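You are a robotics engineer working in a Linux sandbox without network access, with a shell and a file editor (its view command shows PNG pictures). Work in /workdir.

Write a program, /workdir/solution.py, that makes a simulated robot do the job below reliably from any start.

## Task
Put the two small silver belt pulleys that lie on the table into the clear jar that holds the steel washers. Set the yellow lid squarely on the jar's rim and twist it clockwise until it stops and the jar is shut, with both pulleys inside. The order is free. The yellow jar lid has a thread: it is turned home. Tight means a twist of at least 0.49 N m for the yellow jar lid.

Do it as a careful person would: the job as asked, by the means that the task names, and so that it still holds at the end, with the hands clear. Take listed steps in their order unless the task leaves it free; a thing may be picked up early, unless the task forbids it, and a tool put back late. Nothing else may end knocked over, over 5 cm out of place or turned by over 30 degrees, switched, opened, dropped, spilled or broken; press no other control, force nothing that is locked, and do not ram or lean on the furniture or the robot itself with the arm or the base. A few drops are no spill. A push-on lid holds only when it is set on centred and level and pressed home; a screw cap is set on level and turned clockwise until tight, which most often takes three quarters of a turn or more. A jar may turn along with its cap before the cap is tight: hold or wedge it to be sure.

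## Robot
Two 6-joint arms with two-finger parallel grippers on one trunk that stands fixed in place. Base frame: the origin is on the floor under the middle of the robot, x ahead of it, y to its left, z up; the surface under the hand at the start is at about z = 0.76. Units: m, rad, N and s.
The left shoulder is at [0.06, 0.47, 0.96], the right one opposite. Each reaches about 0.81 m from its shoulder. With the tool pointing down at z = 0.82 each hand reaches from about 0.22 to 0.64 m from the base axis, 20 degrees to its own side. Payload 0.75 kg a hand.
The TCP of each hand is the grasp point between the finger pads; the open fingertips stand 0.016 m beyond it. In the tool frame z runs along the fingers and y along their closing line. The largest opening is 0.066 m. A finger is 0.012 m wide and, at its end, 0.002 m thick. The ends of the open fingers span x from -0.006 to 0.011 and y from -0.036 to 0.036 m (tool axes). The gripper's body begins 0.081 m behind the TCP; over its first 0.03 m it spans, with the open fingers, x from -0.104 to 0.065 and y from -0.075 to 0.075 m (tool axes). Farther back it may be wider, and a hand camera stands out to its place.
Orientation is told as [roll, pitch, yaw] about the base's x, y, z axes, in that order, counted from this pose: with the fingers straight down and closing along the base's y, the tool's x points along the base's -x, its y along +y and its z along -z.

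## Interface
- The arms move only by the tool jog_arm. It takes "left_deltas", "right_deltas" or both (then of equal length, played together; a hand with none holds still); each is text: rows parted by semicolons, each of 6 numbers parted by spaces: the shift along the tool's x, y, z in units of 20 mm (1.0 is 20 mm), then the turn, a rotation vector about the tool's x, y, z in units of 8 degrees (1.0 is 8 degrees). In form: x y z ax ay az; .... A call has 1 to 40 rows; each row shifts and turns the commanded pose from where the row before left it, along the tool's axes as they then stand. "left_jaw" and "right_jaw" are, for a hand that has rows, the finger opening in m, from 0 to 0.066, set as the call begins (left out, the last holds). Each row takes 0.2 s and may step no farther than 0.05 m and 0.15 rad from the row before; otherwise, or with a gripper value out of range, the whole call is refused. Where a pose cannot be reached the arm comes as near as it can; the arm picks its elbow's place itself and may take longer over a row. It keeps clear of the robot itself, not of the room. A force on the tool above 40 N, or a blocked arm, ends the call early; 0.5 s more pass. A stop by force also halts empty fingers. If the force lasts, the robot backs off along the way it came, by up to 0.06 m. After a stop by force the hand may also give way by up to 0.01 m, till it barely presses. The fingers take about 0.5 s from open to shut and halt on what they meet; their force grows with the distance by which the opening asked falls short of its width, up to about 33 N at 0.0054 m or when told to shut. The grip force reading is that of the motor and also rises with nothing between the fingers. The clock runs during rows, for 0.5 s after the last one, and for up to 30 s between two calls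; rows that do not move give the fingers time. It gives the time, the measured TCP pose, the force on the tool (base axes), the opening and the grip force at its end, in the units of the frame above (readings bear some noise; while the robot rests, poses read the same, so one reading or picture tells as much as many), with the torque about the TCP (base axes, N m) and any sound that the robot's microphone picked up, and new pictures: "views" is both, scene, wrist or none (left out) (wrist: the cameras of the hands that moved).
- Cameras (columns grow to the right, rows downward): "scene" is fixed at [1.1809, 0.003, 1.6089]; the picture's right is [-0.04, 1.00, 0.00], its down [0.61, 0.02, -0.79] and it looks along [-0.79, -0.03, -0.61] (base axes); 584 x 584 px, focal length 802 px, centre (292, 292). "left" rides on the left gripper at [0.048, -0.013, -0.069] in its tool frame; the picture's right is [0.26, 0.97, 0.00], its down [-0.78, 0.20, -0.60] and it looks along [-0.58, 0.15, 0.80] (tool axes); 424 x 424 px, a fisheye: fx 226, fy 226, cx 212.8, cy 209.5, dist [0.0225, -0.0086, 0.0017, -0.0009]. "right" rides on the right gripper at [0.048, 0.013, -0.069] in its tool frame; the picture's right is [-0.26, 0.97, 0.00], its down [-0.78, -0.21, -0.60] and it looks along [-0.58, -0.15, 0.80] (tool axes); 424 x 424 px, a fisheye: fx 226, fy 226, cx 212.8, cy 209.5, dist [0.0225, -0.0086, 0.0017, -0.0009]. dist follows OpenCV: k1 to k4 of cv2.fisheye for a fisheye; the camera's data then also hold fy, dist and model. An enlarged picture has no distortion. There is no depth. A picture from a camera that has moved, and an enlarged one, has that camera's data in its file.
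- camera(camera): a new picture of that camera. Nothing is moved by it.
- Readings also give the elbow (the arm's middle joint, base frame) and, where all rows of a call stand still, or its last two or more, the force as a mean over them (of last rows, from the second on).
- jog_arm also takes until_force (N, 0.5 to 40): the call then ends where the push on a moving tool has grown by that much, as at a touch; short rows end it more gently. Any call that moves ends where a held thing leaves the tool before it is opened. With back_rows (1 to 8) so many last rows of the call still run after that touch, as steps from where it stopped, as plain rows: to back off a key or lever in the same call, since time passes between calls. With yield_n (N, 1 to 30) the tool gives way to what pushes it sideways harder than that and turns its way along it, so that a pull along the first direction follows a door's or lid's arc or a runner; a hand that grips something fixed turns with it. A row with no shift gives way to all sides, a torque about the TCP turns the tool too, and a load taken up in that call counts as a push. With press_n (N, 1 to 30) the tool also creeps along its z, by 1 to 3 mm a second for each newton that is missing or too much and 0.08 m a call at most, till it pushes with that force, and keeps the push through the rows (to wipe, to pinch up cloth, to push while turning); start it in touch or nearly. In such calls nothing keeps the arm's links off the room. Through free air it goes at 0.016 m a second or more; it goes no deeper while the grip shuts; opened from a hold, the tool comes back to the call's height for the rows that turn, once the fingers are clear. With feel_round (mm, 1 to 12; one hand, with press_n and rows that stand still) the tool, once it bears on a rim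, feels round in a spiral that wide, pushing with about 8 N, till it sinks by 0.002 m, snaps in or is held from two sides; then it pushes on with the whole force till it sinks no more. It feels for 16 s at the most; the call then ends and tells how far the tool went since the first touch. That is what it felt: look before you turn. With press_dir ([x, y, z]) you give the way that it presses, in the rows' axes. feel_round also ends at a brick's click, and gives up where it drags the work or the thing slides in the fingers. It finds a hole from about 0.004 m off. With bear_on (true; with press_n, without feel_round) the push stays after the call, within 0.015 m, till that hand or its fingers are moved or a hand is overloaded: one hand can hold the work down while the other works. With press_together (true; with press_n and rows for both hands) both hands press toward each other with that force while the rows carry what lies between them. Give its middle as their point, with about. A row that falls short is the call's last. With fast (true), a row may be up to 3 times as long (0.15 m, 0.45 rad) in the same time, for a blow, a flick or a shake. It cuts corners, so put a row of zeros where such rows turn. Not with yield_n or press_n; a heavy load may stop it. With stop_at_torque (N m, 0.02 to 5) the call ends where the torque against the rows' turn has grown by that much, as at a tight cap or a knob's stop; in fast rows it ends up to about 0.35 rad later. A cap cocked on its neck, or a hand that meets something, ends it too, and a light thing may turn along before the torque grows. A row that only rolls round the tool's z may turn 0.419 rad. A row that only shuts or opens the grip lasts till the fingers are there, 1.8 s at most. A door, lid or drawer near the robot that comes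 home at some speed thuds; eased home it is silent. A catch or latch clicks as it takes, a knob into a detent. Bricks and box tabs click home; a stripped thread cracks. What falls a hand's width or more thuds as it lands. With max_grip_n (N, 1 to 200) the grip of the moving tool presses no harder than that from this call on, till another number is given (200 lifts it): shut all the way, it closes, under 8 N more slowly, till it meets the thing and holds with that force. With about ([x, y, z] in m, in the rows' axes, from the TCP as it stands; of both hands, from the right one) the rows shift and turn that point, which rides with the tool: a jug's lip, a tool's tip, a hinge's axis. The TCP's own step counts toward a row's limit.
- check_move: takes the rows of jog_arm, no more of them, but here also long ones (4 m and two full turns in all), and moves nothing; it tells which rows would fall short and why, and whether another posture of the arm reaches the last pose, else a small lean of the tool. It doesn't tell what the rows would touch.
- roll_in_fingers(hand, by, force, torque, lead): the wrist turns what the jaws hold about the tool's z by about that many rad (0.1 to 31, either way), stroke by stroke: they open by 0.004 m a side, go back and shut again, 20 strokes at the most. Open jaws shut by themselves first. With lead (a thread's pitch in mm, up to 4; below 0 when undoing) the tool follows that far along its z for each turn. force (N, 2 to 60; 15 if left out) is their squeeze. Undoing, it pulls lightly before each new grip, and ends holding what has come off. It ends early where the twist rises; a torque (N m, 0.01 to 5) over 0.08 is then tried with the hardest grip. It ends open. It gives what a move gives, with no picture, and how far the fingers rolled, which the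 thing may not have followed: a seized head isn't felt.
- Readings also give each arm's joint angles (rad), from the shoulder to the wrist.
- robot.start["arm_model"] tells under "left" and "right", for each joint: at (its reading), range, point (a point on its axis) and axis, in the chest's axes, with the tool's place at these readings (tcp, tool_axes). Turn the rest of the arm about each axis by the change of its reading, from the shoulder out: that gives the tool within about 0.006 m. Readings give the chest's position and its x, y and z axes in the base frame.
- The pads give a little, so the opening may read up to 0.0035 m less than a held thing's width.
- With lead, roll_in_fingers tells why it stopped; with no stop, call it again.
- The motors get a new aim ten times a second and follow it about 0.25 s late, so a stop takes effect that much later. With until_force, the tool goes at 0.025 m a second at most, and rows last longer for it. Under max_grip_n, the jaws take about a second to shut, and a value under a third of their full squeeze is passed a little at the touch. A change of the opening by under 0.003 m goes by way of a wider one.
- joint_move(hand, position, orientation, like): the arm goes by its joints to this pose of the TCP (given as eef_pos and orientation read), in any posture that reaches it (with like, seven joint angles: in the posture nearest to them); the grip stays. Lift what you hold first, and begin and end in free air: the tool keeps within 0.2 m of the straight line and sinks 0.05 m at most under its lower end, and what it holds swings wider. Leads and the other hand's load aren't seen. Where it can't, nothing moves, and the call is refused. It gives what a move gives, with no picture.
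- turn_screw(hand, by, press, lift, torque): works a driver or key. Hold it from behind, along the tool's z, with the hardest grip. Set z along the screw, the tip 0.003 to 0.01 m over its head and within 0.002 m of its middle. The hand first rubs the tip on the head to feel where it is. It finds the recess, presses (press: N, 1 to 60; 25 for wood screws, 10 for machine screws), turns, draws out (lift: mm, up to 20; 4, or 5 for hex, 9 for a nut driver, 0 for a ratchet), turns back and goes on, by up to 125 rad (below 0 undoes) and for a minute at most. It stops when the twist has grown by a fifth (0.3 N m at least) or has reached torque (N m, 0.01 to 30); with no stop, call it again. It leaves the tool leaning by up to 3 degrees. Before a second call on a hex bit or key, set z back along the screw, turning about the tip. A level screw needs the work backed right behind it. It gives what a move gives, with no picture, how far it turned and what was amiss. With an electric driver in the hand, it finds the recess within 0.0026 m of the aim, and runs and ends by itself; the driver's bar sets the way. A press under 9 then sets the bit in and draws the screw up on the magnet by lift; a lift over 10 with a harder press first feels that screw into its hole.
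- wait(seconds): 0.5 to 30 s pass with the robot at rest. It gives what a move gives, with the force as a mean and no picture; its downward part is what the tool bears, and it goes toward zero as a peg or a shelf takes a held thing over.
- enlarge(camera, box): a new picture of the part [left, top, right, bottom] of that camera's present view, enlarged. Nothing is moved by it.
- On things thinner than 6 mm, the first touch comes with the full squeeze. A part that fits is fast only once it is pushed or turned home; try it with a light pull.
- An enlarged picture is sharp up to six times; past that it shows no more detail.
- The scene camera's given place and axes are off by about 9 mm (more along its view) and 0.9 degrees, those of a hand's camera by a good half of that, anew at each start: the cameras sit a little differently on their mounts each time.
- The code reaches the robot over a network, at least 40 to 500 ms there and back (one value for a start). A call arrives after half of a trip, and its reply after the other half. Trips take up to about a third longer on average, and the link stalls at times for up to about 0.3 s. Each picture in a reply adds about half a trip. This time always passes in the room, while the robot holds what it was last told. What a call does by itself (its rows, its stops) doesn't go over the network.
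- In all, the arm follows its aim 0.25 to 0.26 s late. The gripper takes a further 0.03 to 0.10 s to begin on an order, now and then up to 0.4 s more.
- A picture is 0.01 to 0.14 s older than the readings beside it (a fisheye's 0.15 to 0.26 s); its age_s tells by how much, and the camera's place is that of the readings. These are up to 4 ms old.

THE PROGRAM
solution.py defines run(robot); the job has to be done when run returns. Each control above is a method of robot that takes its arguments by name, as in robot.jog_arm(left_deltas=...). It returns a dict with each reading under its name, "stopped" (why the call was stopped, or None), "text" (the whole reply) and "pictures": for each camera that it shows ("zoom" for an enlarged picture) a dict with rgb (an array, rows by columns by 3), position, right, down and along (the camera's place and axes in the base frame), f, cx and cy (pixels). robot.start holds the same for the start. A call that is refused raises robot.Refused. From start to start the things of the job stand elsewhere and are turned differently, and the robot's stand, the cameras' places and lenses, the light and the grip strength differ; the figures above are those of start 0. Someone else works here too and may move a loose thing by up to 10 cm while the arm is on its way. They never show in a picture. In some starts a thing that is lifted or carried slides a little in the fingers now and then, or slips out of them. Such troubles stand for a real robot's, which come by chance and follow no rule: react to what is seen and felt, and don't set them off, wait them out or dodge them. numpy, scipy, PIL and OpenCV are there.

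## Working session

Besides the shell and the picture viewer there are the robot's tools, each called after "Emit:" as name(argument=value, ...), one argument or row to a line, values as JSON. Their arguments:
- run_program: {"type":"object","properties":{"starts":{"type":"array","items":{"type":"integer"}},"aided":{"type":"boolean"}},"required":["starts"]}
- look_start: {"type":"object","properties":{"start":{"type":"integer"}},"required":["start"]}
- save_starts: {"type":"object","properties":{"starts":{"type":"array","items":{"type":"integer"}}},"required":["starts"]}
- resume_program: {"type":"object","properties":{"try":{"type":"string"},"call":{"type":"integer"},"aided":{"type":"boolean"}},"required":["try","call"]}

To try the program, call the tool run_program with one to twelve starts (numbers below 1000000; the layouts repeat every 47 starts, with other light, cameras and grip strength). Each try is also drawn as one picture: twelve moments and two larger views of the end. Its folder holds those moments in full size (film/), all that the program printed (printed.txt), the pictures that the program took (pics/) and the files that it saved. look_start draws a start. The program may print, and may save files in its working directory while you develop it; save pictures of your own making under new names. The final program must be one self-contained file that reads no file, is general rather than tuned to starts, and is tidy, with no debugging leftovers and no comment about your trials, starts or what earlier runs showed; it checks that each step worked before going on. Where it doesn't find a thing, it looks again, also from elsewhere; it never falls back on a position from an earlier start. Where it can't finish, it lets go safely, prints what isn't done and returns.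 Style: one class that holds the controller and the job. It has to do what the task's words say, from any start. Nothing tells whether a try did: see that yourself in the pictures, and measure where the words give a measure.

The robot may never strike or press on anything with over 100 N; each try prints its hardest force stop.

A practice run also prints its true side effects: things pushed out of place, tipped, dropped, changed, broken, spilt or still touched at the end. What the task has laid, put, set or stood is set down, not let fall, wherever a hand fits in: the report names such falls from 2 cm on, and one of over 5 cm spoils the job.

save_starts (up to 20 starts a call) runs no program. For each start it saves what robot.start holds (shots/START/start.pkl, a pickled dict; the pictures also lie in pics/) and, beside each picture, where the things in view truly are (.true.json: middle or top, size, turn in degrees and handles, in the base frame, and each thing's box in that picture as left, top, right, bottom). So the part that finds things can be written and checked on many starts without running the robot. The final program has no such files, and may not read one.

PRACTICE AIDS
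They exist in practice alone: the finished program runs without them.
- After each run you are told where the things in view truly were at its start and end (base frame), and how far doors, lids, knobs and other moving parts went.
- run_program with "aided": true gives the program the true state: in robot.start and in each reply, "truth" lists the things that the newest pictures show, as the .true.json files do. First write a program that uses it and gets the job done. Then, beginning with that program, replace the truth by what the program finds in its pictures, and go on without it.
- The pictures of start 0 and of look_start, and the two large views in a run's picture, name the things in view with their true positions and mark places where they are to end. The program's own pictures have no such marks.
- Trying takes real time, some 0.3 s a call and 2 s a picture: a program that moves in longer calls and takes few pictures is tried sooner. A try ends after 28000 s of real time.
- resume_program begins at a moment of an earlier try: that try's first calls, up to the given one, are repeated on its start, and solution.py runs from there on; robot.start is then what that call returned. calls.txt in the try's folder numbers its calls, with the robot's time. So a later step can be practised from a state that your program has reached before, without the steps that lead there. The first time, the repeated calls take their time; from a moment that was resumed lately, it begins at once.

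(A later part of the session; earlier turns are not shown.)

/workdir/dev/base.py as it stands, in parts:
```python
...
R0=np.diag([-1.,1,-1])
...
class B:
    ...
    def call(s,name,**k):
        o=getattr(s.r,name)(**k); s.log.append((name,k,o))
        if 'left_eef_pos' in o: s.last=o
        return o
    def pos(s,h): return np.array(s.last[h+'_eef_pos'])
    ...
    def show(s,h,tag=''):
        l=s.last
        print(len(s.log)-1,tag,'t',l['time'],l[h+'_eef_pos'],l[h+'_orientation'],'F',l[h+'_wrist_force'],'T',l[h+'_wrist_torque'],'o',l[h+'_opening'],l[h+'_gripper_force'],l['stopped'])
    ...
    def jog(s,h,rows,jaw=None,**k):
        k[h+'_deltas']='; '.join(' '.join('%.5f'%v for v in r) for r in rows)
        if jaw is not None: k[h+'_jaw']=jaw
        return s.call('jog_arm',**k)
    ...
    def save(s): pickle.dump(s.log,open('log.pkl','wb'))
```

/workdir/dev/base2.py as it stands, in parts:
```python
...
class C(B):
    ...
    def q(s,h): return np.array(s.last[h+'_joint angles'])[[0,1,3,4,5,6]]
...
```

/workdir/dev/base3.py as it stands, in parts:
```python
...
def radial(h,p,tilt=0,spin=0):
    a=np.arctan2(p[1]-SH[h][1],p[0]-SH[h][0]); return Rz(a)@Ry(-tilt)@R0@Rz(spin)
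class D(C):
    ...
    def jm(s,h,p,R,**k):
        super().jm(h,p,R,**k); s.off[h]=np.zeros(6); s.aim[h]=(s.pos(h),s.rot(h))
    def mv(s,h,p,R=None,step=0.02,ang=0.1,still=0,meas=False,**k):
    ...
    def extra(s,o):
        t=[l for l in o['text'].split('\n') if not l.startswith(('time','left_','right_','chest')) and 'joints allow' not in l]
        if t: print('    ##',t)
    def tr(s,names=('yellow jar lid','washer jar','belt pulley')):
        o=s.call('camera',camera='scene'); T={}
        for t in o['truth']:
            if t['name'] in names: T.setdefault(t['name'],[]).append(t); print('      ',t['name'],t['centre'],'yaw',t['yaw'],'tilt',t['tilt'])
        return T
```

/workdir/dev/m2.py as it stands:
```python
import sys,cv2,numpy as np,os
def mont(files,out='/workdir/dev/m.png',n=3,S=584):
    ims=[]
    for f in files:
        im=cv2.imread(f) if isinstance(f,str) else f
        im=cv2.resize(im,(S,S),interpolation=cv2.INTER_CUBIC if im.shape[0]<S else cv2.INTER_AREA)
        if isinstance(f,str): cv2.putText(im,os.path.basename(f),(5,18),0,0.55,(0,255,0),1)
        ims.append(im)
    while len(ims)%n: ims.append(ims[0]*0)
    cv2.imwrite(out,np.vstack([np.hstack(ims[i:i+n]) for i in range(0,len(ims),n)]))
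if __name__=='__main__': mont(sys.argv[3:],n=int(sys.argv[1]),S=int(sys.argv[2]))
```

```bash
cd /workdir; cat dev/base.py dev/base2.py dev/base3.py > solution.py; cat >> solution.py <<'E'
def run(robot):
    b=D(robot); h='right'; Z=np.zeros(6)
    try:
        b.jm('left',[0.35,0.4,1.05],R0)
        P=np.array([0.315,-0.07,0.776]);J=np.array([0.483,-0.128,0.856]);L=np.array([0.405,-0.17,0.79]);up=np.array([0,0,1.])
        b.jm(h,P+0.15*up,radial(h,P))
        b.mv(h,P+0.04*up,jaw=0.035)
        b.mv(h,P+0.008*up,step=0.01)
        b.jog(h,[Z]*4,jaw=0.0); b.show(h)
        b.mv(h,P+0.13*up)
        A=np.array([0.4757,-0.1272,0.893])
        b.mv(h,A,radial(h,J))
        A[2]=0.868;b.mv(h,A,step=0.005); b.tr()
        b.jog(h,[Z]*4,jaw=0.021,views='wrist'); b.show(h); b.extra(b.last); b.tr()
        b.mv(h,A+0.05*up,step=0.01,views='wrist'); b.tr()
        b.mv(h,L+0.13*up,radial(h,L),jaw=0.066)
        b.mv(h,L+0.03*up,views='wrist')
        b.mv(h,L-0.003*up,step=0.01,views='wrist'); b.tr()
        b.jog(h,[Z]*4,jaw=0.0,views='wrist'); b.show(h); b.tr()
        b.mv(h,L+0.11*up,views='wrist'); b.tr()
        A[2]=0.90
        N=('yellow jar lid','washer jar')
        for sp in (0,2.5,1.25,0,-1.25,-2.5):
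            b.mv(h,A,radial(h,J,0,sp),ang=0.14,views='wrist'); T=b.tr(N); print(b.q(h))
        c=T[N[0]][0]['centre']
        A=b.pos(h)+(J-c)*[1,1,0]
        b.mv(h,A,meas=True,views='wrist'); b.tr(N)
        for z in np.arange(0.888,0.855,-0.004):
            A[2]=z; b.mv(h,A,step=0.005); b.tr(N)
            if b.pos(h)[2]-z>0.006: break
        b.call('enlarge',camera=h,box=[110,60,330,280])
        b.call('enlarge',camera='scene',box=[150,385,260,495])
    finally: b.save()
E
```

```text
(no output)
```

Emit:
run_program(
  starts=[0],
  aided=true,
)

```text
start 0: the program ran to its end; ended at 58 s after 55 calls; force stops 0; side effects: jar/cap is still touched; picture: runs/008_start0/film.png
truly, at the start (base frame, m): belt pulley middle [0.388, 0.098, 0.768], turned -167.0 degrees; washer jar middle [0.483, -0.128, 0.808], turned -8.0 degrees; belt pulley middle [0.315, -0.07, 0.768], turned 61.0 degrees; yellow jar lid middle [0.41, -0.17, 0.775], turned -90.0 degrees; steel washer middle [0.484, -0.128, 0.774], turned 52.0 degrees; steel washer middle [0.483, -0.128, 0.771], turned 32.0 degrees; steel washer middle [0.484, -0.128, 0.768], turned 12.0 degrees; steel washer middle [0.483, -0.128, 0.765], turned -8.0 degrees; eraser middle [0.55, -0.32, 0.766], turned -110.0 degrees; yellow sticky flag middle [0.624, -0.118, 0.76], turned 138.0 degrees; yellow sticky flag middle [0.585, 0.148, 0.777], turned 85.0 degrees
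truly, at the end (base frame, m): belt pulley middle [0.388, 0.098, 0.768], turned -167.0 degrees; washer jar middle [0.482, -0.128, 0.809], turned -7.0 degrees; belt pulley middle [0.486, -0.131, 0.785], turned 69.0 degrees; yellow jar lid middle [0.483, -0.126, 0.848], turned 52.0 degrees; steel washer middle [0.483, -0.129, 0.775], turned 53.0 degrees; steel washer middle [0.482, -0.129, 0.772], turned 33.0 degrees; steel washer middle [0.483, -0.129, 0.769], turned 13.0 degrees; steel washer middle [0.482, -0.129, 0.766], turned -7.0 degrees; yellow sticky flag middle [0.624, -0.118, 0.76], turned 138.0 degrees; small screwdriver middle [0.663, -0.194, 0.767], turned -53.0 degrees; eraser middle [0.55, -0.32, 0.766], turned -110.0 degrees; yellow sticky flag middle [0.585, 0.148, 0.777], turned 85.0 degrees; yellow sticky flag middle [0.649, 0.131, 0.779], turned 178.0 degrees; black board middle [0.684, 0.124, 0.768], turned -92.0 degrees; marker pen middle [0.56, -0.45, 0.769], turned -78.0 degrees; white block middle [0.685, 0.356, 0.883]
truly, parts that move: cardboard box lid turns from 0 (shut) to 150 (open) degrees: -0 at the start, -0 to -0 on the way, -0 at the end
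.3, -0.02] o 0.0507 32.9 None
       washer jar [0.483, -0.128, 0.808] yaw -6.0 tilt 0
       yellow jar lid [0.483, -0.128, 0.887] yaw 51.0 tilt 4
36 mv err [-0.6  0.6 -3. ] t 49.0 [0.4837, -0.1239, 0.885] [0.004, -0.002, -3.098] F [5.5, 5.0, 7.0] T [-0.15, 0.31, -0.06] o 0.0507 32.8 None
       washer jar [0.483, -0.128, 0.808] yaw -6.0 tilt 0
       yellow jar lid [0.482, -0.128, 0.875] yaw 52.0 tilt 4
38 mv err [-0.7  1.2  0.6] t 50.0 [0.4836, -0.1233, 0.8846] [-0.002, -0.004, -3.101] F [16.0, 13.4, -0.3] T [-0.09, 0.02, 0.04] o 0.0507 32.2 None
       washer jar [0.483, -0.128, 0.808] yaw -6.0 tilt 0
       yellow jar lid [0.482, -0.127, 0.875] yaw 52.0 tilt 4
40 mv err [0.6 0.9 2.8] t 51.1 [0.4849, -0.1236, 0.8828] [-0.004, 0.004, -3.105] F [19.2, 16.2, 1.2] T [-0.12, 0.34, -0.01] o 0.0507 32.2 None
       washer jar [0.483, -0.128, 0.808] yaw -6.0 tilt 0
       yellow jar lid [0.483, -0.127, 0.873] yaw 51.0 tilt 4
42 mv err [-0.5 -1.  -1.7] t 52.2 [0.4838, -0.1255, 0.8743] [0.002, 0.0, -3.105] F [4.9, 5.8, 5.9] T [-0.28, 0.18, -0.04] o 0.0507 32.8 None
       washer jar [0.483, -0.129, 0.808] yaw -6.0 tilt 1
       yellow jar lid [0.482, -0.129, 0.864] yaw 51.0 tilt 4
44 mv err [-0.9  0.4 -3.2] t 53.2 [0.4834, -0.1241, 0.8688] [0.002, -0.002, -3.103] F [6.9, 4.8, 4.7] T [-0.27, 0.18, -0.01] o 0.0507 32.2 None
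       washer jar [0.482, -0.128, 0.808] yaw -6.0 tilt 1
       yellow jar lid [0.481, -0.128, 0.859] yaw 52.0 tilt 4
46 mv err [-1.  -0.4 -3.7] t 54.3 [0.4833, -0.1249, 0.8643] [0.002, -0.009, -3.104] F [-0.4, 1.0, 5.5] T [-0.31, 0.22, -0.01] o 0.0507 32.4 None
       washer jar [0.482, -0.129, 0.808] yaw -6.0 tilt 1
       yellow jar lid [0.481, -0.129, 0.855] yaw 52.0 tilt 4
48 mv err [-0.8 -0.2 -2.9] t 55.4 [0.4835, -0.1247, 0.8611] [0.002, -0.007, -3.104] F [6.1, 4.0, 5.6] T [-0.11, 0.31, 0.03] o 0.0507 32.4 None
       washer jar [0.482, -0.129, 0.808] yaw -6.0 tilt 1
       yellow jar lid [0.481, -0.129, 0.851] yaw 52.0 tilt 4
50 mv err [-0.4 -0.1 -0.2] t 56.5 [0.4839, -0.1246, 0.8598] [0.003, -0.002, -3.103] F [18.8, 14.3, -2.7] T [0.02, 0.12, 0.03] o 0.0507 31.9 None
       washer jar [0.483, -0.128, 0.808] yaw -6.0 tilt 0
       yellow jar lid [0.482, -0.128, 0.85] yaw 52.0 tilt 4
52 mv err [0.5 1.8 2.1] t 57.5 [0.4848, -0.1227, 0.8581] [-0.006, 0.005, -3.1] F [7.1, 5.7, 10.1] T [-0.16, 0.12, -0.02] o 0.0511 32.1 None
       washer jar [0.482, -0.129, 0.809] yaw -7.0 tilt 3
       yellow jar lid [0.483, -0.126, 0.848] yaw 52.0 tilt 3
```

```bash
cd /workdir/runs/008_start0; grep -v "0.388, 0.098" printed.txt | head -62; cd pics; python3 /workdir/dev/m2.py 4 440 $(ls *right.png *zoom.png | sort | tail -n +2) ../../007_start0/pics/*zoom.png
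```

```text
1 jm t 2.0 [0.3521, 0.3988, 1.0418] [0.005, 0.031, -0.002] F [11.0, -3.3, 4.3] T [0.07, 0.36, 0.02] o 0.0659 0.1 None
2 jm t 3.4 [0.3136, -0.0752, 0.9198] [0.0, 0.023, 0.99] F [-9.2, -15.8, -1.1] T [-0.22, 0.2, -0.07] o 0.066 0.1 None
3 mv err [ 0.6 -0.5 -1.2] t 5.3 [0.3156, -0.0705, 0.8148] [0.0, 0.026, 0.989] F [4.2, 4.9, 5.3] T [-0.31, 0.15, 0.07] o 0.0351 0.1 None
4 mv err [ 0.   0.  -1.3] t 6.8 [0.315, -0.07, 0.7827] [0.0, 0.026, 0.989] F [4.1, 3.9, 4.6] T [-0.25, 0.17, 0.06] o 0.0351 0.0 None
5  t 8.4 [0.315, -0.0702, 0.7817] [-0.002, 0.025, 0.988] F [5.3, 7.2, 8.3] T [-0.25, 0.27, 0.02] o 0.0148 33.0 None
6 mv err [-0.7  1.1 -0.7] t 10.4 [0.3143, -0.0689, 0.9053] [0.0, 0.026, 0.995] F [-1.7, -2.8, -8.2] T [0.19, -0.25, 0.0] o 0.0148 33.0 None
7 mv err [-0.2  0.  -2.4] t 13.0 [0.4755, -0.1272, 0.8906] [0.003, 0.005, 0.677] F [-20.8, -17.0, -3.6] T [0.07, -0.28, -0.02] o 0.0148 33.2 None
8 mv err [ 0.3 -0.6 -2.6] t 14.9 [0.476, -0.1278, 0.8654] [-0.002, 0.001, 0.679] F [4.5, 4.3, 5.1] T [-0.18, 0.32, -0.05] o 0.0148 32.9 None
       washer jar [0.483, -0.128, 0.808] yaw -8.0 tilt 0
       belt pulley [0.484, -0.127, 0.852] yaw 71.0 tilt 3
       yellow jar lid [0.41, -0.17, 0.775] yaw -90.0 tilt 0
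10  t 16.8 [0.4763, -0.1282, 0.865] [-0.004, 0.003, 0.679] F [2.9, 1.9, 7.7] T [-0.15, 0.27, 0.02] o 0.0206 0.0 None
       washer jar [0.483, -0.128, 0.808] yaw -6.0 tilt 1
       belt pulley [0.487, -0.13, 0.784] yaw 70.0 tilt 1
       yellow jar lid [0.41, -0.17, 0.775] yaw -90.0 tilt 0
12 mv err [-0.3 -0.5 -0.4] t 18.9 [0.4754, -0.1277, 0.9176] [0.003, 0.002, 0.675] F [-4.1, -3.0, -8.5] T [0.14, -0.32, 0.05] o 0.0211 0.1 None
       washer jar [0.483, -0.128, 0.808] yaw -6.0 tilt 0
       belt pulley [0.488, -0.13, 0.784] yaw 70.0 tilt 0
       yellow jar lid [0.41, -0.17, 0.775] yaw -90.0 tilt 0
14 mv err [1.1 0.5 0.6] t 20.9 [0.4061, -0.1695, 0.9206] [0.0, -0.002, 0.717] F [17.3, 12.8, -0.1] T [-0.17, 0.27, -0.05] o 0.0658 0.0 None
15 mv err [-0.4  0.1 -0.6] t 22.5 [0.4046, -0.1699, 0.8194] [-0.003, 0.004, 0.719] F [4.3, 3.9, 5.3] T [-0.26, 0.22, 0.02] o 0.0658 0.0 None
16 mv err [-0.2 -0.1 -1.5] t 24.0 [0.4048, -0.1701, 0.7855] [0.002, 0.003, 0.714] F [3.7, 3.8, 5.3] T [-0.27, 0.23, 0.09] o 0.0658 0.0 None
       washer jar [0.483, -0.128, 0.808] yaw -6.0 tilt 0
       belt pulley [0.488, -0.13, 0.784] yaw 70.0 tilt 0
       yellow jar lid [0.41, -0.17, 0.775] yaw -90.0 tilt 0
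18  t 26.0 [0.4048, -0.17, 0.7842] [0.0, 0.002, 0.712] F [2.7, 3.1, 7.0] T [0.1, 0.32, 0.01] o 0.0511 33.1 None
       washer jar [0.483, -0.128, 0.808] yaw -6.0 tilt 0
       belt pulley [0.488, -0.13, 0.784] yaw 70.0 tilt 0
       yellow jar lid [0.411, -0.171, 0.775] yaw -90.0 tilt 0
20 mv err [ 0.5 -1.3 -1.8] t 28.1 [0.4055, -0.1713, 0.8982] [-0.005, 0.003, 0.717] F [-3.1, -1.5, -9.2] T [0.17, -0.28, 0.0] o 0.0511 32.9 None
       washer jar [0.483, -0.128, 0.808] yaw -6.0 tilt 0
       belt pulley [0.488, -0.13, 0.784] yaw 70.0 tilt 0
       yellow jar lid [0.413, -0.173, 0.889] yaw -90.0 tilt 1
22 mv err [-1.2 -0.1 -2.6] t 30.1 [0.4745, -0.1273, 0.8974] [0.003, 0.01, 0.681] F [-20.8, -16.3, -3.7] T [0.1, -0.25, 0.05] o 0.0511 33.3 None
       washer jar [0.483, -0.128, 0.808] yaw -6.0 tilt 0
       yellow jar lid [0.483, -0.127, 0.887] yaw -93.0 tilt 1
[0.689 0.726 1.005 0.003 1.421 0.007]
24 mv err [ 0.1 -1.9 -1.1] t 34.7 [0.4758, -0.1291, 0.8989] [-0.002, -0.003, -1.82] F [-2.2, -2.6, -6.9] T [0.28, -0.18, -0.01] o 0.0511 32.6 None
       washer jar [0.483, -0.128, 0.808] yaw -6.0 tilt 0
       yellow jar lid [0.478, -0.138, 0.889] yaw 124.0 tilt 6
[0.688 0.719 1.012 0.    1.414 2.506]
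26 mv err [0.6 1.8 4.6] t 37.6 [0.4763, -0.1254, 0.9046] [0.007, -0.002, -0.573] F [11.3, 9.3, -1.6] T [-0.15, 0.27, -0.01] o 0.0511 33.3 None
       washer jar [0.483, -0.128, 0.808] yaw -6.0 tilt 0
       yellow jar lid [0.484, -0.132, 0.895] yaw -164.0 tilt 4
[0.691 0.717 0.997 0.    1.421 1.262]
28 mv err [ 0.1 -1.3 -5.4] t 40.4 [0.4758, -0.1285, 0.8946] [-0.002, 0.007, 0.677] F [-3.8, -1.8, 2.8] T [-0.03, -0.14, 0.02] o 0.0511 32.8 None
       washer jar [0.483, -0.128, 0.808] yaw -6.0 tilt 0
       yellow jar lid [0.483, -0.129, 0.885] yaw -93.0 tilt 1
[ 0.688  0.726  1.012 -0.002  1.41   0.01 ]
30 mv err [-1.1  1.8  2. ] t 43.4 [0.4746, -0.1254, 0.902] [0.002, -0.003, 1.932] F [-1.6, -0.9, -7.1] T [-0.03, -0.07, 0.01] o 0.0511 32.7 None
       washer jar [0.483, -0.128, 0.808] yaw -6.0 tilt 0
       yellow jar lid [0.477, -0.124, 0.892] yaw -21.0 tilt 3
[ 0.691  0.721  0.998  0.003  1.422 -1.241]
32 mv err [-0.4 -1.3 -0.2] t 46.1 [0.4753, -0.1285, 0.8998] [0.004, -0.002, -3.108] F [3.2, 1.8, -4.0] T [0.04, 0.11, -0.02] o 0.0507 32.7 None
       washer jar [0.483, -0.128, 0.808] yaw -6.0 tilt 0
       yellow jar lid [0.474, -0.132, 0.89] yaw 51.0 tilt 4
[ 0.689  0.717  1.012 -0.003  1.415 -2.487]
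34 mv err [-0.5 -0.2 -2.8] t 47.3 [0.4838, -0.1247, 0.897] [0.0, -0.005, -3.105] F [-21.5, -17.2, -4.1] T [0.12, -0.3, -0.02] o 0.0507 32.9 None
       washer jar [0.483, -0.128, 0.808] yaw -6.0 tilt 0
       yellow jar lid [0.483, -0.128, 0.887] yaw 51.0 tilt 4
36 mv err [-0.6  0.6 -3. ] t 49.0 [0.4837, -0.1239, 0.885] [0.004, -0.002, -3.098] F [5.5, 5.0, 7.0] T [-0.15, 0.31, -0.06] o 0.0507 32.8 None
       washer jar [0.483, -0.128, 0.808] yaw -6.0 tilt 0
```

View /workdir/dev/m.png

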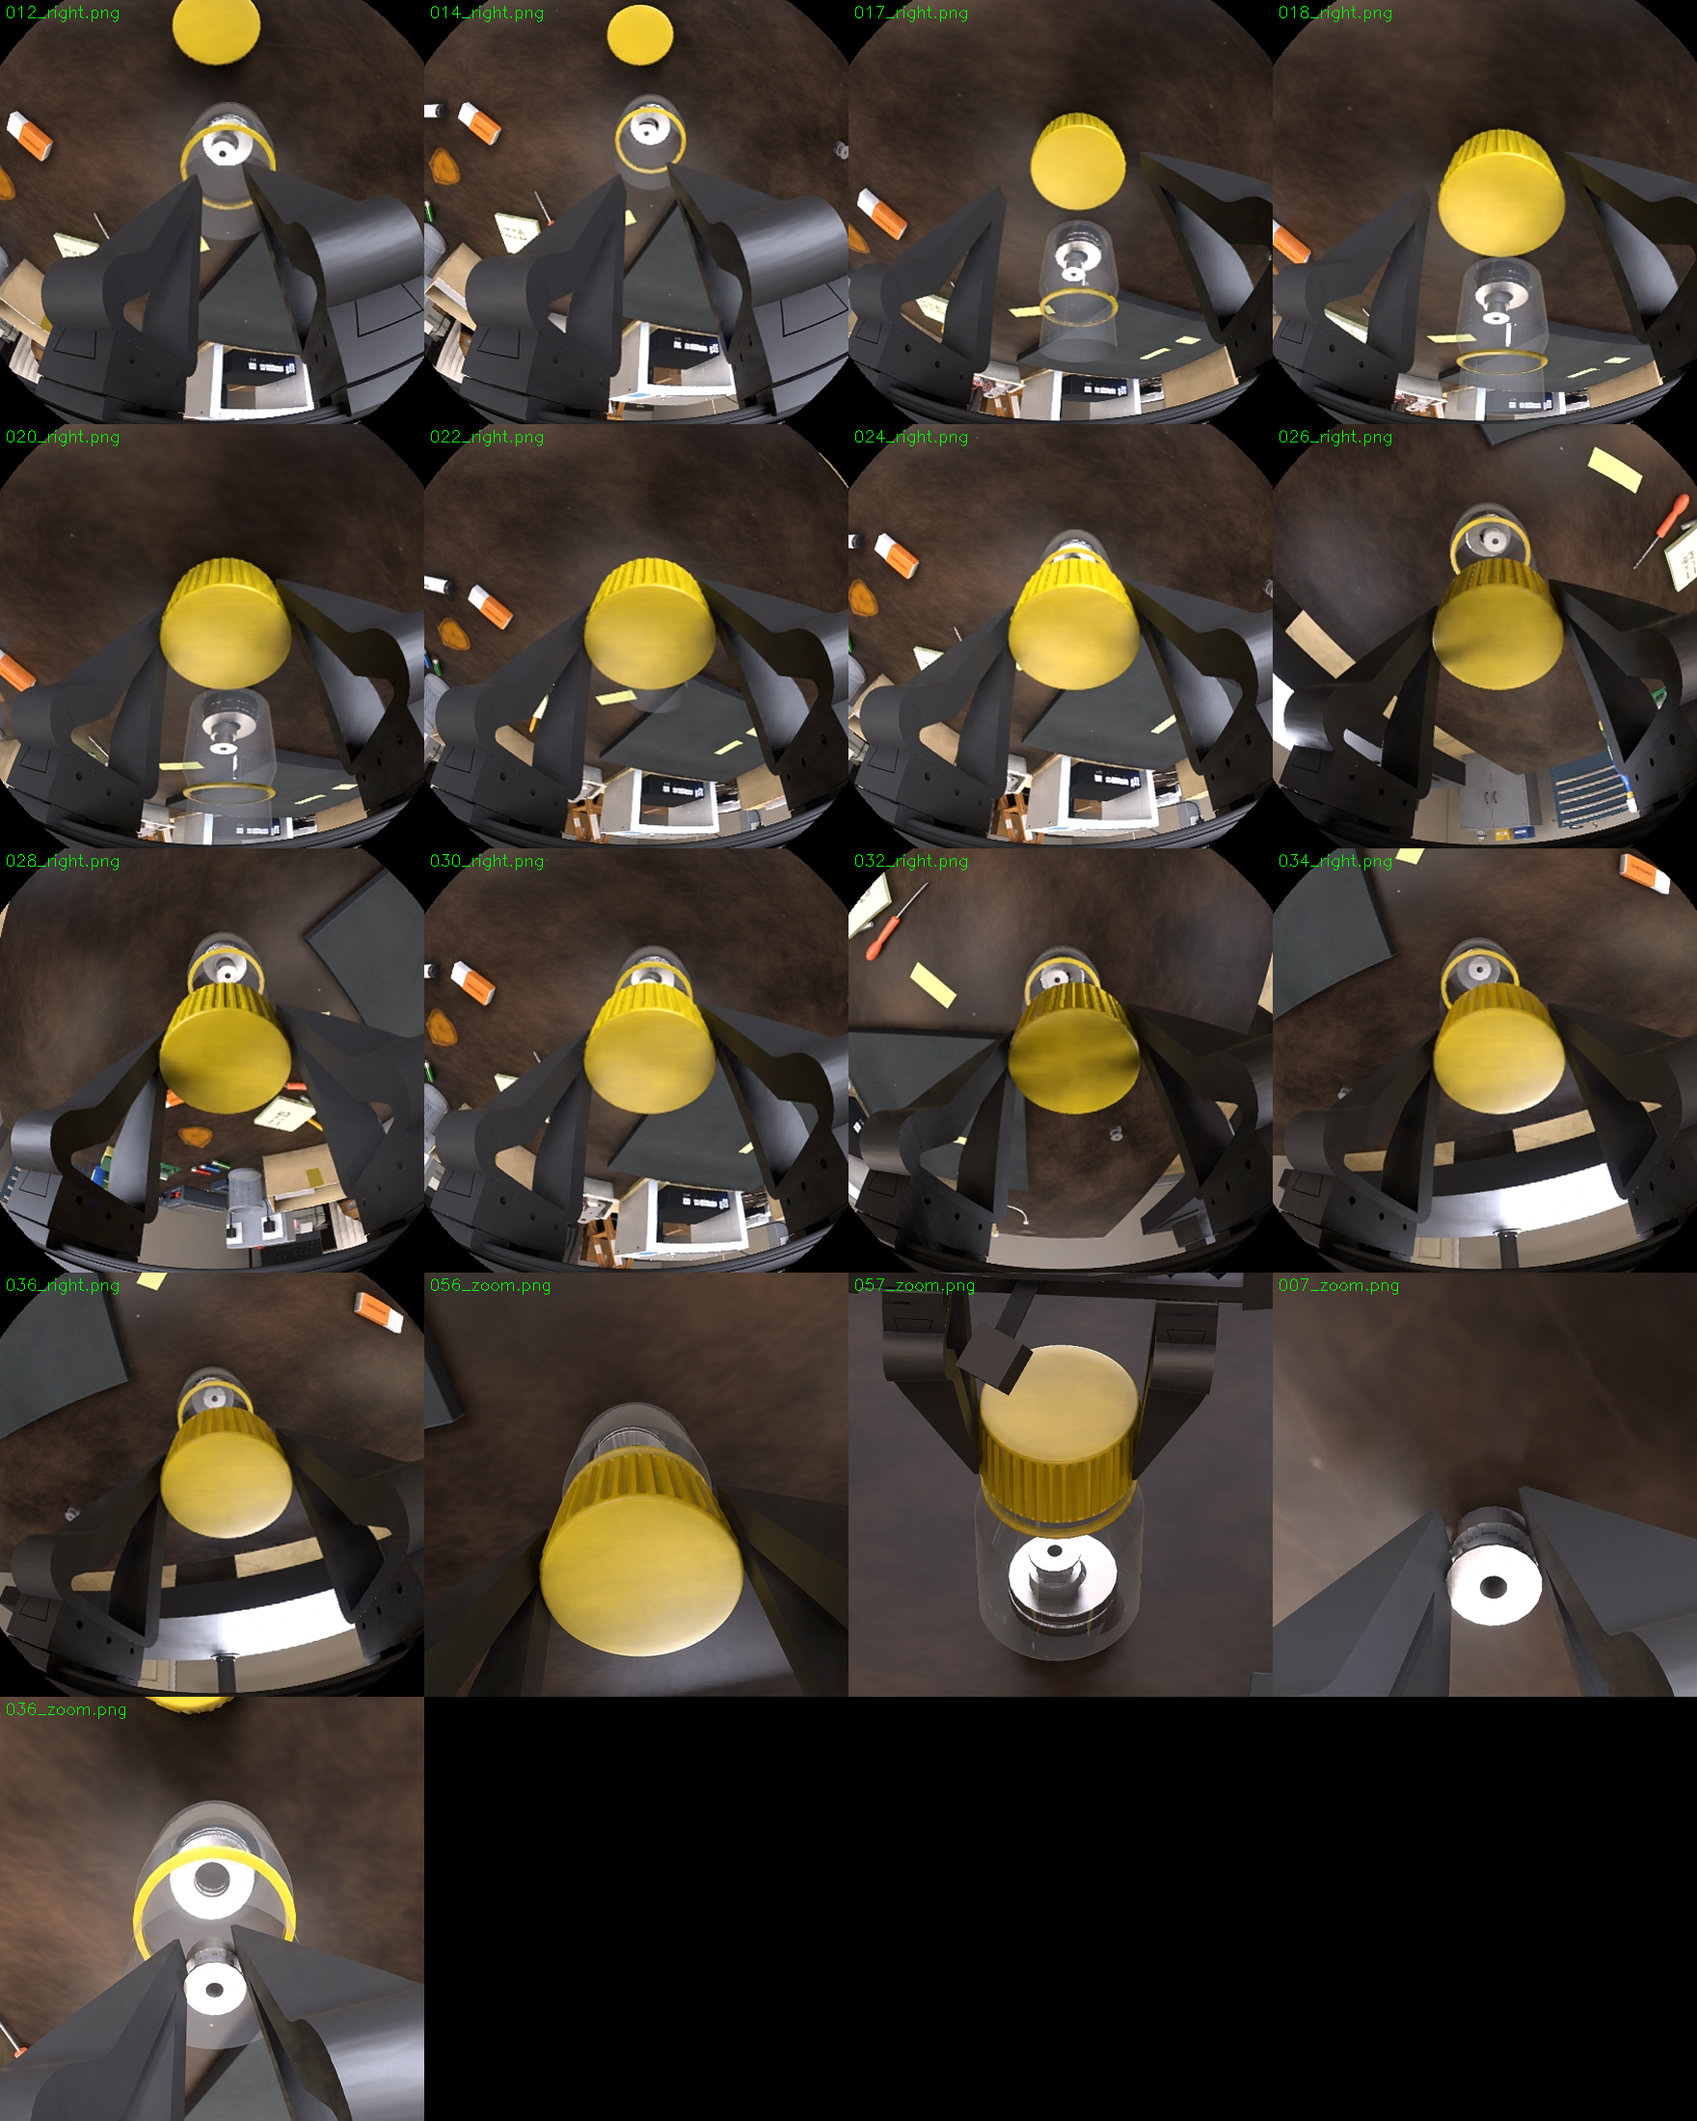

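```bash
cd /workdir; cat dev/base.py dev/base2.py dev/base3.py > solution.py; cat >> solution.py <<'E'
def run(robot):
    print(robot.start.keys())
    w=robot.wait(seconds=0.5); robot.start.update({k:v for k,v in w.items() if k not in robot.start})
    b=D(robot); h='right'; Z=np.zeros(6); N=('yellow jar lid','washer jar')
    try:
        J=np.array([0.483,-0.128,0.856]);up=np.array([0,0,1.])
        b.jog(h,[Z]*2,jaw=0.066); b.show(h); b.tr(N)
        b.mv(h,b.pos(h)+0.05*up)
        A=np.array([0.4793,-0.1246,0.90])
        b.jm(h,A+0.02*up,radial(h,J,0,-2.8))
        b.mv(h,A,radial(h,J,0,-2.8))
        A[2]=0.858
        b.mv(h,A,step=0.008)
        b.jog(h,[Z]*2,jaw=0.0); b.show(h); b.tr(N)
        for i in range(13):
            o=b.jog(h,[[0,0,0,0,0,1]]*3,press_n=25,stop_at_torque=0.7); b.show(h); b.extra(o); b.tr(N)
            if o['stopped']: break
        b.call('enlarge',camera='scene',box=[150,385,260,495])
    finally: b.save()
E
```

```text
(no output)
```

Emit:
resume_program(
  try="008_start0",
  call=52,
  aided=true,
)

```text
start 0: the program ran to its end; ended at 87 s after 36 calls; force stops 0; side effects: jar/cap is still touched; picture: runs/009_start0/film.png
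truly, at the start (base frame, m): belt pulley middle [0.388, 0.098, 0.768], turned -167.0 degrees; washer jar middle [0.483, -0.128, 0.808], turned -8.0 degrees; belt pulley middle [0.315, -0.07, 0.768], turned 61.0 degrees; yellow jar lid middle [0.41, -0.17, 0.775], turned -90.0 degrees; steel washer middle [0.484, -0.128, 0.774], turned 52.0 degrees; steel washer middle [0.483, -0.128, 0.771], turned 32.0 degrees; steel washer middle [0.484, -0.128, 0.768], turned 12.0 degrees; steel washer middle [0.483, -0.128, 0.765], turned -8.0 degrees; eraser middle [0.55, -0.32, 0.766], turned -110.0 degrees; yellow sticky flag middle [0.624, -0.118, 0.76], turned 138.0 degrees; yellow sticky flag middle [0.585, 0.148, 0.777], turned 85.0 degrees
truly, at the end (base frame, m): belt pulley middle [0.388, 0.098, 0.768], turned -167.0 degrees; washer jar middle [0.491, -0.121, 0.808], turned -75.0 degrees; belt pulley middle [0.492, -0.125, 0.784], turned 1.0 degrees; yellow jar lid middle [0.491, -0.121, 0.845], turned 96.0 degrees; steel washer middle [0.493, -0.122, 0.774], turned -15.0 degrees; steel washer middle [0.493, -0.121, 0.771], turned -35.0 degrees; steel washer middle [0.493, -0.122, 0.768], turned -55.0 degrees; steel washer middle [0.493, -0.121, 0.765], turned -75.0 degrees; yellow sticky flag middle [0.624, -0.118, 0.76], turned 138.0 degrees; small screwdriver middle [0.663, -0.194, 0.767], turned -53.0 degrees; eraser middle [0.55, -0.32, 0.766], turned -110.0 degrees; driver bit middle [0.729, -0.198, 0.763], turned -88.0 degrees; sticky note pad middle [0.71, -0.239, 0.769], turned -70.0 degrees; yellow sticky flag middle [0.585, 0.148, 0.777], turned 85.0 degrees; yellow sticky flag middle [0.649, 0.131, 0.779], turned 178.0 degrees; black board middle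 [0.684, 0.124, 0.768], turned -92.0 degrees
truly, parts that move: cardboard box lid turns from 0 (shut) to 150 (open) degrees: -0 at the start, -0 to -0 on the way, -0 at the end
23, 0.808] yaw -25.0 tilt 0
       yellow jar lid [0.485, -0.123, 0.847] yaw -21.0 tilt 0
15  t 72.9 [0.4836, -0.1205, 0.8506] [-0.037, -0.016, 1.817] F [2.6, 1.6, 30.4] T [-0.34, 0.69, 0.11] o 0.0509 31.8 None
       washer jar [0.485, -0.122, 0.808] yaw -26.0 tilt 0
       yellow jar lid [0.485, -0.122, 0.846] yaw -46.0 tilt 0
17  t 74.4 [0.4832, -0.1195, 0.8501] [-0.026, -0.035, 1.403] F [9.7, 8.8, 32.3] T [-0.44, 0.9, 0.17] o 0.051 31.9 None
       washer jar [0.486, -0.121, 0.808] yaw -26.0 tilt 1
       yellow jar lid [0.486, -0.121, 0.846] yaw -70.0 tilt 1
19  t 75.9 [0.483, -0.1191, 0.8497] [-0.009, -0.044, 0.981] F [-11.5, -8.7, 27.3] T [-0.14, 0.34, 0.14] o 0.051 31.6 None
       washer jar [0.487, -0.121, 0.808] yaw -26.0 tilt 1
       yellow jar lid [0.487, -0.12, 0.846] yaw -94.0 tilt 1
21  t 77.5 [0.4846, -0.1166, 0.8491] [0.012, -0.058, 0.562] F [2.2, 3.9, 30.7] T [-0.09, 0.04, 0.2] o 0.0511 32.0 None
       washer jar [0.488, -0.119, 0.808] yaw -26.0 tilt 2
       yellow jar lid [0.489, -0.118, 0.846] yaw -119.0 tilt 2
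23  t 79.0 [0.4847, -0.1162, 0.8483] [0.035, -0.05, 0.145] F [-3.2, -0.6, 31.2] T [-0.19, 0.11, 0.12] o 0.051 30.4 None
       washer jar [0.489, -0.119, 0.808] yaw -27.0 tilt 1
       yellow jar lid [0.489, -0.119, 0.846] yaw -143.0 tilt 1
25  t 80.6 [0.4846, -0.1154, 0.8473] [0.053, -0.035, -0.278] F [-0.6, 0.0, 30.3] T [-0.43, 0.12, 0.11] o 0.051 31.3 None
       washer jar [0.489, -0.119, 0.808] yaw -29.0 tilt 1
       yellow jar lid [0.489, -0.119, 0.845] yaw -168.0 tilt 1
27  t 82.1 [0.4845, -0.1153, 0.8466] [0.063, -0.01, -0.693] F [-7.8, -5.0, 28.4] T [-0.68, 0.42, 0.16] o 0.0514 31.3 None
       washer jar [0.489, -0.119, 0.808] yaw -30.0 tilt 0
       yellow jar lid [0.489, -0.119, 0.845] yaw 168.0 tilt 0
29  t 83.6 [0.4848, -0.115, 0.8461] [0.063, 0.016, -1.101] F [-14.7, -11.3, 26.7] T [-0.48, 0.48, 0.18] o 0.0514 31.4 None
       washer jar [0.489, -0.119, 0.808] yaw -31.0 tilt 1
       yellow jar lid [0.489, -0.12, 0.845] yaw 145.0 tilt 1
31  t 85.1 [0.4879, -0.1165, 0.8451] [0.059, 0.04, -1.515] F [-5.2, -3.9, 31.6] T [-0.29, 0.44, 0.35] o 0.0515 31.9 None
       washer jar [0.491, -0.121, 0.808] yaw -51.0 tilt 0
       yellow jar lid [0.491, -0.121, 0.845] yaw 121.0 tilt 0
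33  t 86.5 [0.4882, -0.1167, 0.8449] [0.038, 0.061, -1.934] F [-4.3, -3.9, 29.6] T [-0.33, 0.28, 0.29] o 0.0515 31.6 None
       washer jar [0.491, -0.121, 0.808] yaw -75.0 tilt 0
       yellow jar lid [0.491, -0.121, 0.845] yaw 97.0 tilt 0
```

```bash
cd /workdir/runs/009_start0; cat printed.txt | head -32; tail -40 calls.txt | head -20; cd pics; python3 /workdir/dev/m2.py 2 584 $(ls *zoom.png | sort | tail -n 1) ../film/11*
```

```text
dict_keys(['stopped', 'text', 'time', 'left_eef_pos', 'left_orientation', 'left_wrist_force', 'left_wrist_torque', 'left_opening', 'left_gripper_force', 'left_joint angles', 'left_elbow', 'right_eef_pos', 'right_orientation', 'right_wrist_force', 'right_wrist_torque', 'right_opening', 'right_gripper_force', 'right_joint angles', 'right_elbow', "right joints allow a turn about the tool's z of", 'chest position', 'chest axes', 'truth', 'pictures', 'arm_model'])
1  t 59.9 [0.4831, -0.1229, 0.8521] [-0.002, -0.005, -3.1] F [0.8, 0.1, 3.6] T [0.09, -0.19, 0.0] o 0.0661 0.0 None
       washer jar [0.482, -0.131, 0.808] yaw -7.0 tilt 0
       yellow jar lid [0.482, -0.131, 0.847] yaw 52.0 tilt 0
3 mv err [-0.6 -1.1 -2.5] t 61.4 [0.4825, -0.124, 0.8996] [-0.003, 0.0, -3.101] F [-2.5, -3.6, -8.9] T [0.29, -0.21, 0.03] o 0.0661 0.1 None
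4 jm t 62.5 [0.4774, -0.1278, 0.903] [0.011, -0.03, -2.812] F [-15.0, -13.2, -5.5] T [0.16, -0.34, -0.02] o 0.0661 0.0 None
5 mv err [ 0.4 -0.4  0. ] t 63.3 [0.4797, -0.125, 0.9] [0.002, -0.003, -2.808] F [24.3, 19.8, 0.7] T [-0.16, 0.28, -0.05] o 0.0661 0.1 None
6 mv err [ 0.1 -0.3 -2.3] t 65.2 [0.4794, -0.1249, 0.8557] [0.002, -0.007, -2.802] F [5.3, 4.3, 5.3] T [-0.26, 0.23, -0.03] o 0.0661 0.0 None
7  t 66.9 [0.4796, -0.1253, 0.8539] [0.002, -0.005, -2.801] F [16.5, 13.6, 9.9] T [-0.28, 0.33, 0.01] o 0.0516 32.9 None
       washer jar [0.481, -0.13, 0.808] yaw -7.0 tilt 1
       yellow jar lid [0.481, -0.13, 0.848] yaw 52.0 tilt 1
9  t 68.5 [0.4815, -0.1224, 0.8535] [-0.012, 0.014, 3.075] F [6.9, 6.2, 20.4] T [-0.46, 0.47, 0.16] o 0.0516 33.3 None
       washer jar [0.483, -0.126, 0.808] yaw -17.0 tilt 0
       yellow jar lid [0.483, -0.126, 0.847] yaw 28.0 tilt 0
11  t 70.0 [0.4838, -0.121, 0.852] [-0.031, 0.016, 2.66] F [9.9, 9.6, 28.1] T [-0.61, 0.67, 0.13] o 0.0509 31.4 None
       washer jar [0.484, -0.124, 0.808] yaw -22.0 tilt 1
       yellow jar lid [0.485, -0.124, 0.847] yaw 3.0 tilt 1
13  t 71.5 [0.4836, -0.1206, 0.8513] [-0.038, 0.004, 2.245] F [11.2, 9.1, 29.4] T [-0.93, 0.67, 0.23] o 0.0509 31.2 None
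       washer jar [0.485, -0.123, 0.808] yaw -25.0 tilt 0
       yellow jar lid [0.485, -0.123, 0.847] yaw -21.0 tilt 0
15  t 72.9 [0.4836, -0.1205, 0.8506] [-0.037, -0.016, 1.817] F [2.6, 1.6, 30.4] T [-0.34, 0.69, 0.11] o 0.0509 31.8 None
       washer jar [0.485, -0.122, 0.808] yaw -26.0 tilt 0
       yellow jar lid [0.485, -0.122, 0.846] yaw -46.0 tilt 0
17  t 74.4 [0.4832, -0.1195, 0.8501] [-0.026, -0.035, 1.403] F [9.7, 8.8, 32.3] T [-0.44, 0.9, 0.17] o 0.051 31.9 None
       washer jar [0.486, -0.121, 0.808] yaw -26.0 tilt 1
       yellow jar lid [0.486, -0.121, 0.846] yaw -70.0 tilt 1
19  t 75.9 [0.483, -0.1191, 0.8497] [-0.009, -0.044, 0.981] F [-11.5, -8.7, 27.3] T [-0.14, 0.34, 0.14] o 0.051 31.6 None
       washer jar [0.487, -0.121, 0.808] yaw -26.0 tilt 1
       yellow jar lid [0.487, -0.12, 0.846] yaw -94.0 tilt 1
21  t 77.5 [0.4846, -0.1166, 0.8491] [0.012, -0.058, 0.562] F [2.2, 3.9, 30.7] T [-0.09, 0.04, 0.2] o 0.0511 32.0 None
       washer jar [0.488, -0.119, 0.808] yaw -26.0 tilt 2
       yellow jar lid [0.489, -0.118, 0.846] yaw -119.0 tilt 2
49 55.5 s camera
50 56.5 s jog_arm
51 56.6 s camera
52 57.5 s jog_arm
53 58.7 s wait
54 59.9 s jog_arm
55 60.1 s camera
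56 61.4 s jog_arm
57 62.5 s joint_move
58 63.3 s jog_arm
59 65.2 s jog_arm
60 66.9 s jog_arm
61 67.1 s camera
62 68.5 s jog_arm
63 68.7 s camera
64 70.0 s jog_arm
65 70.1 s camera
66 71.5 s jog_arm
67 71.6 s camera
68 72.9 s jog_arm
```

View /workdir/dev/m.png

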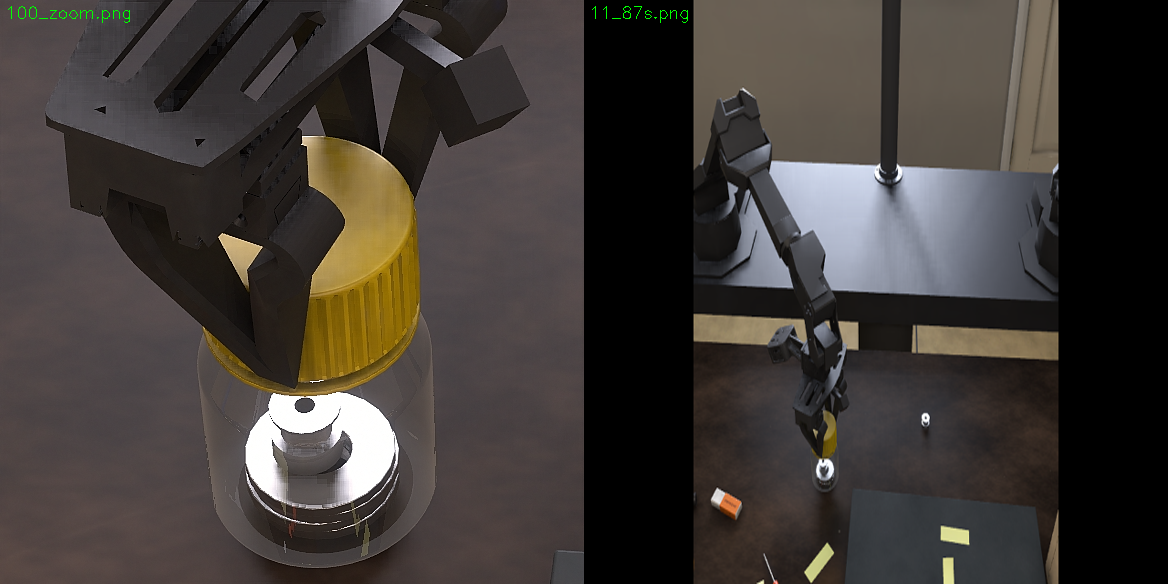

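```bash
cd /workdir; tail -5 runs/009_start0/calls.txt; cat dev/base.py dev/base2.py dev/base3.py > solution.py; cat >> solution.py <<'E'
def run(robot):
    b=D(robot); h='right'; Z=np.zeros(6); N=('yellow jar lid','washer jar')
    try:
        up=np.array([0,0,1.])
        for tilt in (0,8,):
            b.jog(h,[Z]*2,jaw=0.066); b.show(h)
            b.jog(h,[[0,0,-1,0,0,0]]*5); J=np.array(b.tr(N)['washer jar'][0]['centre'])
            A=J+[-0.0037,0.0034,0]; A[2]=0.9
            b.jm(h,A+0.02*up,radial(h,J,0,-1))
            b.mv(h,A,radial(h,J,0,-1))
            A[2]=0.854
            b.mv(h,A,step=0.008)
            b.jog(h,[Z]*2,jaw=0.0); b.show(h); b.tr(N)
            if tilt:
                b.mv(h,A+0.02*up,still=3); b.tr(N)
                b.mv(h,A+0.02*up,radial(h,J,np.radians(tilt),-1)); b.tr(N)
                b.mv(h,A+0.004*up,step=0.005); b.tr(N)
            o=b.jog(h,[Z]*8,press_n=30); b.show(h); b.extra(o); b.tr(N)
            for i in range(8):
                o=b.jog(h,[[0,0,0,0,0,.5]]*3,press_n=30,stop_at_torque=0.8); b.show(h); b.extra(o)
                if i%4==3: b.tr(N)
                if o['stopped']: break
            o=b.call('wait',seconds=1); b.show(h); print(o['text'])
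    finally: b.save()
E
```

```text
84 85.1 s jog_arm
85 85.2 s camera
86 86.5 s jog_arm
87 86.7 s camera
88 86.9 s enlarge
```

Emit:
resume_program(
  try="009_start0",
  call=86,
  aided=true,
)

```text
start 0: the program ran to its end; ended at 133 s after 39 calls; force stops 1, the hardest at 40 N; side effects: jar was pushed out of place; jar/cap is still touched; picture: runs/010_start0/film.png
truly, at the start (base frame, m): belt pulley middle [0.388, 0.098, 0.768], turned -167.0 degrees; washer jar middle [0.483, -0.128, 0.808], turned -8.0 degrees; belt pulley middle [0.315, -0.07, 0.768], turned 61.0 degrees; yellow jar lid middle [0.41, -0.17, 0.775], turned -90.0 degrees; steel washer middle [0.484, -0.128, 0.774], turned 52.0 degrees; steel washer middle [0.483, -0.128, 0.771], turned 32.0 degrees; steel washer middle [0.484, -0.128, 0.768], turned 12.0 degrees; steel washer middle [0.483, -0.128, 0.765], turned -8.0 degrees; eraser middle [0.55, -0.32, 0.766], turned -110.0 degrees; yellow sticky flag middle [0.624, -0.118, 0.76], turned 138.0 degrees; yellow sticky flag middle [0.585, 0.148, 0.777], turned 85.0 degrees
truly, at the end (base frame, m): belt pulley middle [0.388, 0.098, 0.768], turned -167.0 degrees; washer jar middle [0.51, -0.11, 0.808], turned -175.0 degrees; belt pulley middle [0.508, -0.105, 0.784], turned -101.0 degrees; yellow jar lid middle [0.51, -0.11, 0.845], turned -4.0 degrees; steel washer middle [0.511, -0.107, 0.775], turned -118.0 degrees; steel washer middle [0.512, -0.107, 0.772], turned -138.0 degrees; steel washer middle [0.511, -0.108, 0.769], turned -158.0 degrees; steel washer middle [0.511, -0.108, 0.766], turned -177.0 degrees; yellow sticky flag middle [0.624, -0.118, 0.76], turned 138.0 degrees;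 small screwdriver middle [0.663, -0.194, 0.767], turned -53.0 degrees; eraser middle [0.55, -0.32, 0.766], turned -110.0 degrees; driver bit middle [0.729, -0.198, 0.763], turned -88.0 degrees; sticky note pad middle [0.71, -0.239, 0.769], turned -70.0 degrees; yellow sticky flag middle [0.585, 0.148, 0.777], turned 85.0 degrees; yellow sticky flag middle [0.649, 0.131, 0.779], turned 178.0 degrees; yellow pencil middle [0.764, -0.226, 0.764], turned -92.0 degrees
 tilt 0
30 mv err [-1.4  0.1 -3.3] t 123.7 [0.4919, -0.1165, 0.8707] [0.007, 0.002, 1.676] F [-5.6, -2.5, -10.8] T [0.22, -0.25, -0.05] o 0.0518 32.7 None
       washer jar [0.495, -0.119, 0.828] yaw -165.0 tilt 0
       yellow jar lid [0.495, -0.119, 0.865] yaw 6.0 tilt 0
32 mv err [-0.2 -0.7 -3.1] t 125.0 [0.4931, -0.1173, 0.8709] [-0.11, -0.068, 1.679] F [21.3, 18.7, -3.8] T [-0.12, 0.23, -0.03] o 0.0518 32.7 None
       washer jar [0.5, -0.117, 0.828] yaw -164.0 tilt 8
       yellow jar lid [0.496, -0.12, 0.864] yaw 7.0 tilt 8
34 mv err [ 0.  -1.6 -4.9] t 126.7 [0.4933, -0.1182, 0.8531] [-0.113, -0.072, 1.681] F [4.0, 3.9, 3.9] T [-0.26, 0.23, -0.01] o 0.0518 33.0 None
       washer jar [0.5, -0.117, 0.81] yaw -164.0 tilt 8
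       yellow jar lid [0.496, -0.121, 0.847] yaw 7.0 tilt 8
36  t 129.1 [0.5024, -0.1088, 0.8475] [-0.161, -0.101, 1.688] F [-17.8, -13.4, 23.8] T [-0.36, 0.93, 0.12] o 0.0533 33.3 None
       washer jar [0.507, -0.11, 0.808] yaw -164.0 tilt 2
       yellow jar lid [0.506, -0.11, 0.845] yaw 6.0 tilt 2
38  t 131.0 [0.5064, -0.1082, 0.8464] [-0.148, -0.136, 1.496] F [2.5, 2.6, 2.6] T [-0.19, 0.38, 0.03] o 0.0536 32.8 stopped in row 3 (right hand): the force on the tool passed its limit at 40 N (the readings are from after the stop); the commanded pose is now the measured one
    ## ['stops so far: 1, the hardest at 40 N', 'stopped in row 3 (right hand): the force on the tool passed its limit at 40 N (the readings are from after the stop); the commanded pose is now the measured one']
39  t 132.6 [0.5064, -0.1082, 0.8465] [-0.148, -0.136, 1.496] F [3.3, 2.8, 2.1] T [-0.16, 0.37, -0.03] o 0.0536 32.9 None
time: 132.6
left_eef_pos: [0.3499, 0.4001, 1.0448]
left_orientation: [0.002, 0.017, 0.0]
left_wrist_force: [0.9, 0.9, -0.5]
left_mean force: [0.57, -0.13, -0.21]
left_wrist_torque: [0.02, 0.02, 0.01]
left_opening: 0.0659
left_gripper_force: 0.0
left_joint angles: [0.234, -0.187, 0.0, 1.829, 0.003, 1.518, 0.234]
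left_elbow: [0.0629, 0.4703, 1.2662]
right_eef_pos: [0.5064, -0.1082, 0.8465]
right_orientation: [-0.148, -0.136, 1.496]
right_wrist_force: [3.3, 2.8, 2.1]
right_mean force: [2.71, 2.05, 2.47]
right_wrist_torque: [-0.16, 0.37, -0.03]
right_opening: 0.0536
right_gripper_force: 32.9
right_joint angles: [0.682, 0.761, 0.0, 1.129, -0.005, 1.051, -0.801]
right_elbow: [0.2529, -0.3115, 1.1364]
chest position: [-0.0001, -0.0001, 0.9599]
chest axes: [[1.0, 0.0, 0.0], [0.0, 1.0, 0.0], [0.0, 0.0, 1.0]]
stops so far: 1, the hardest at 40 N
```

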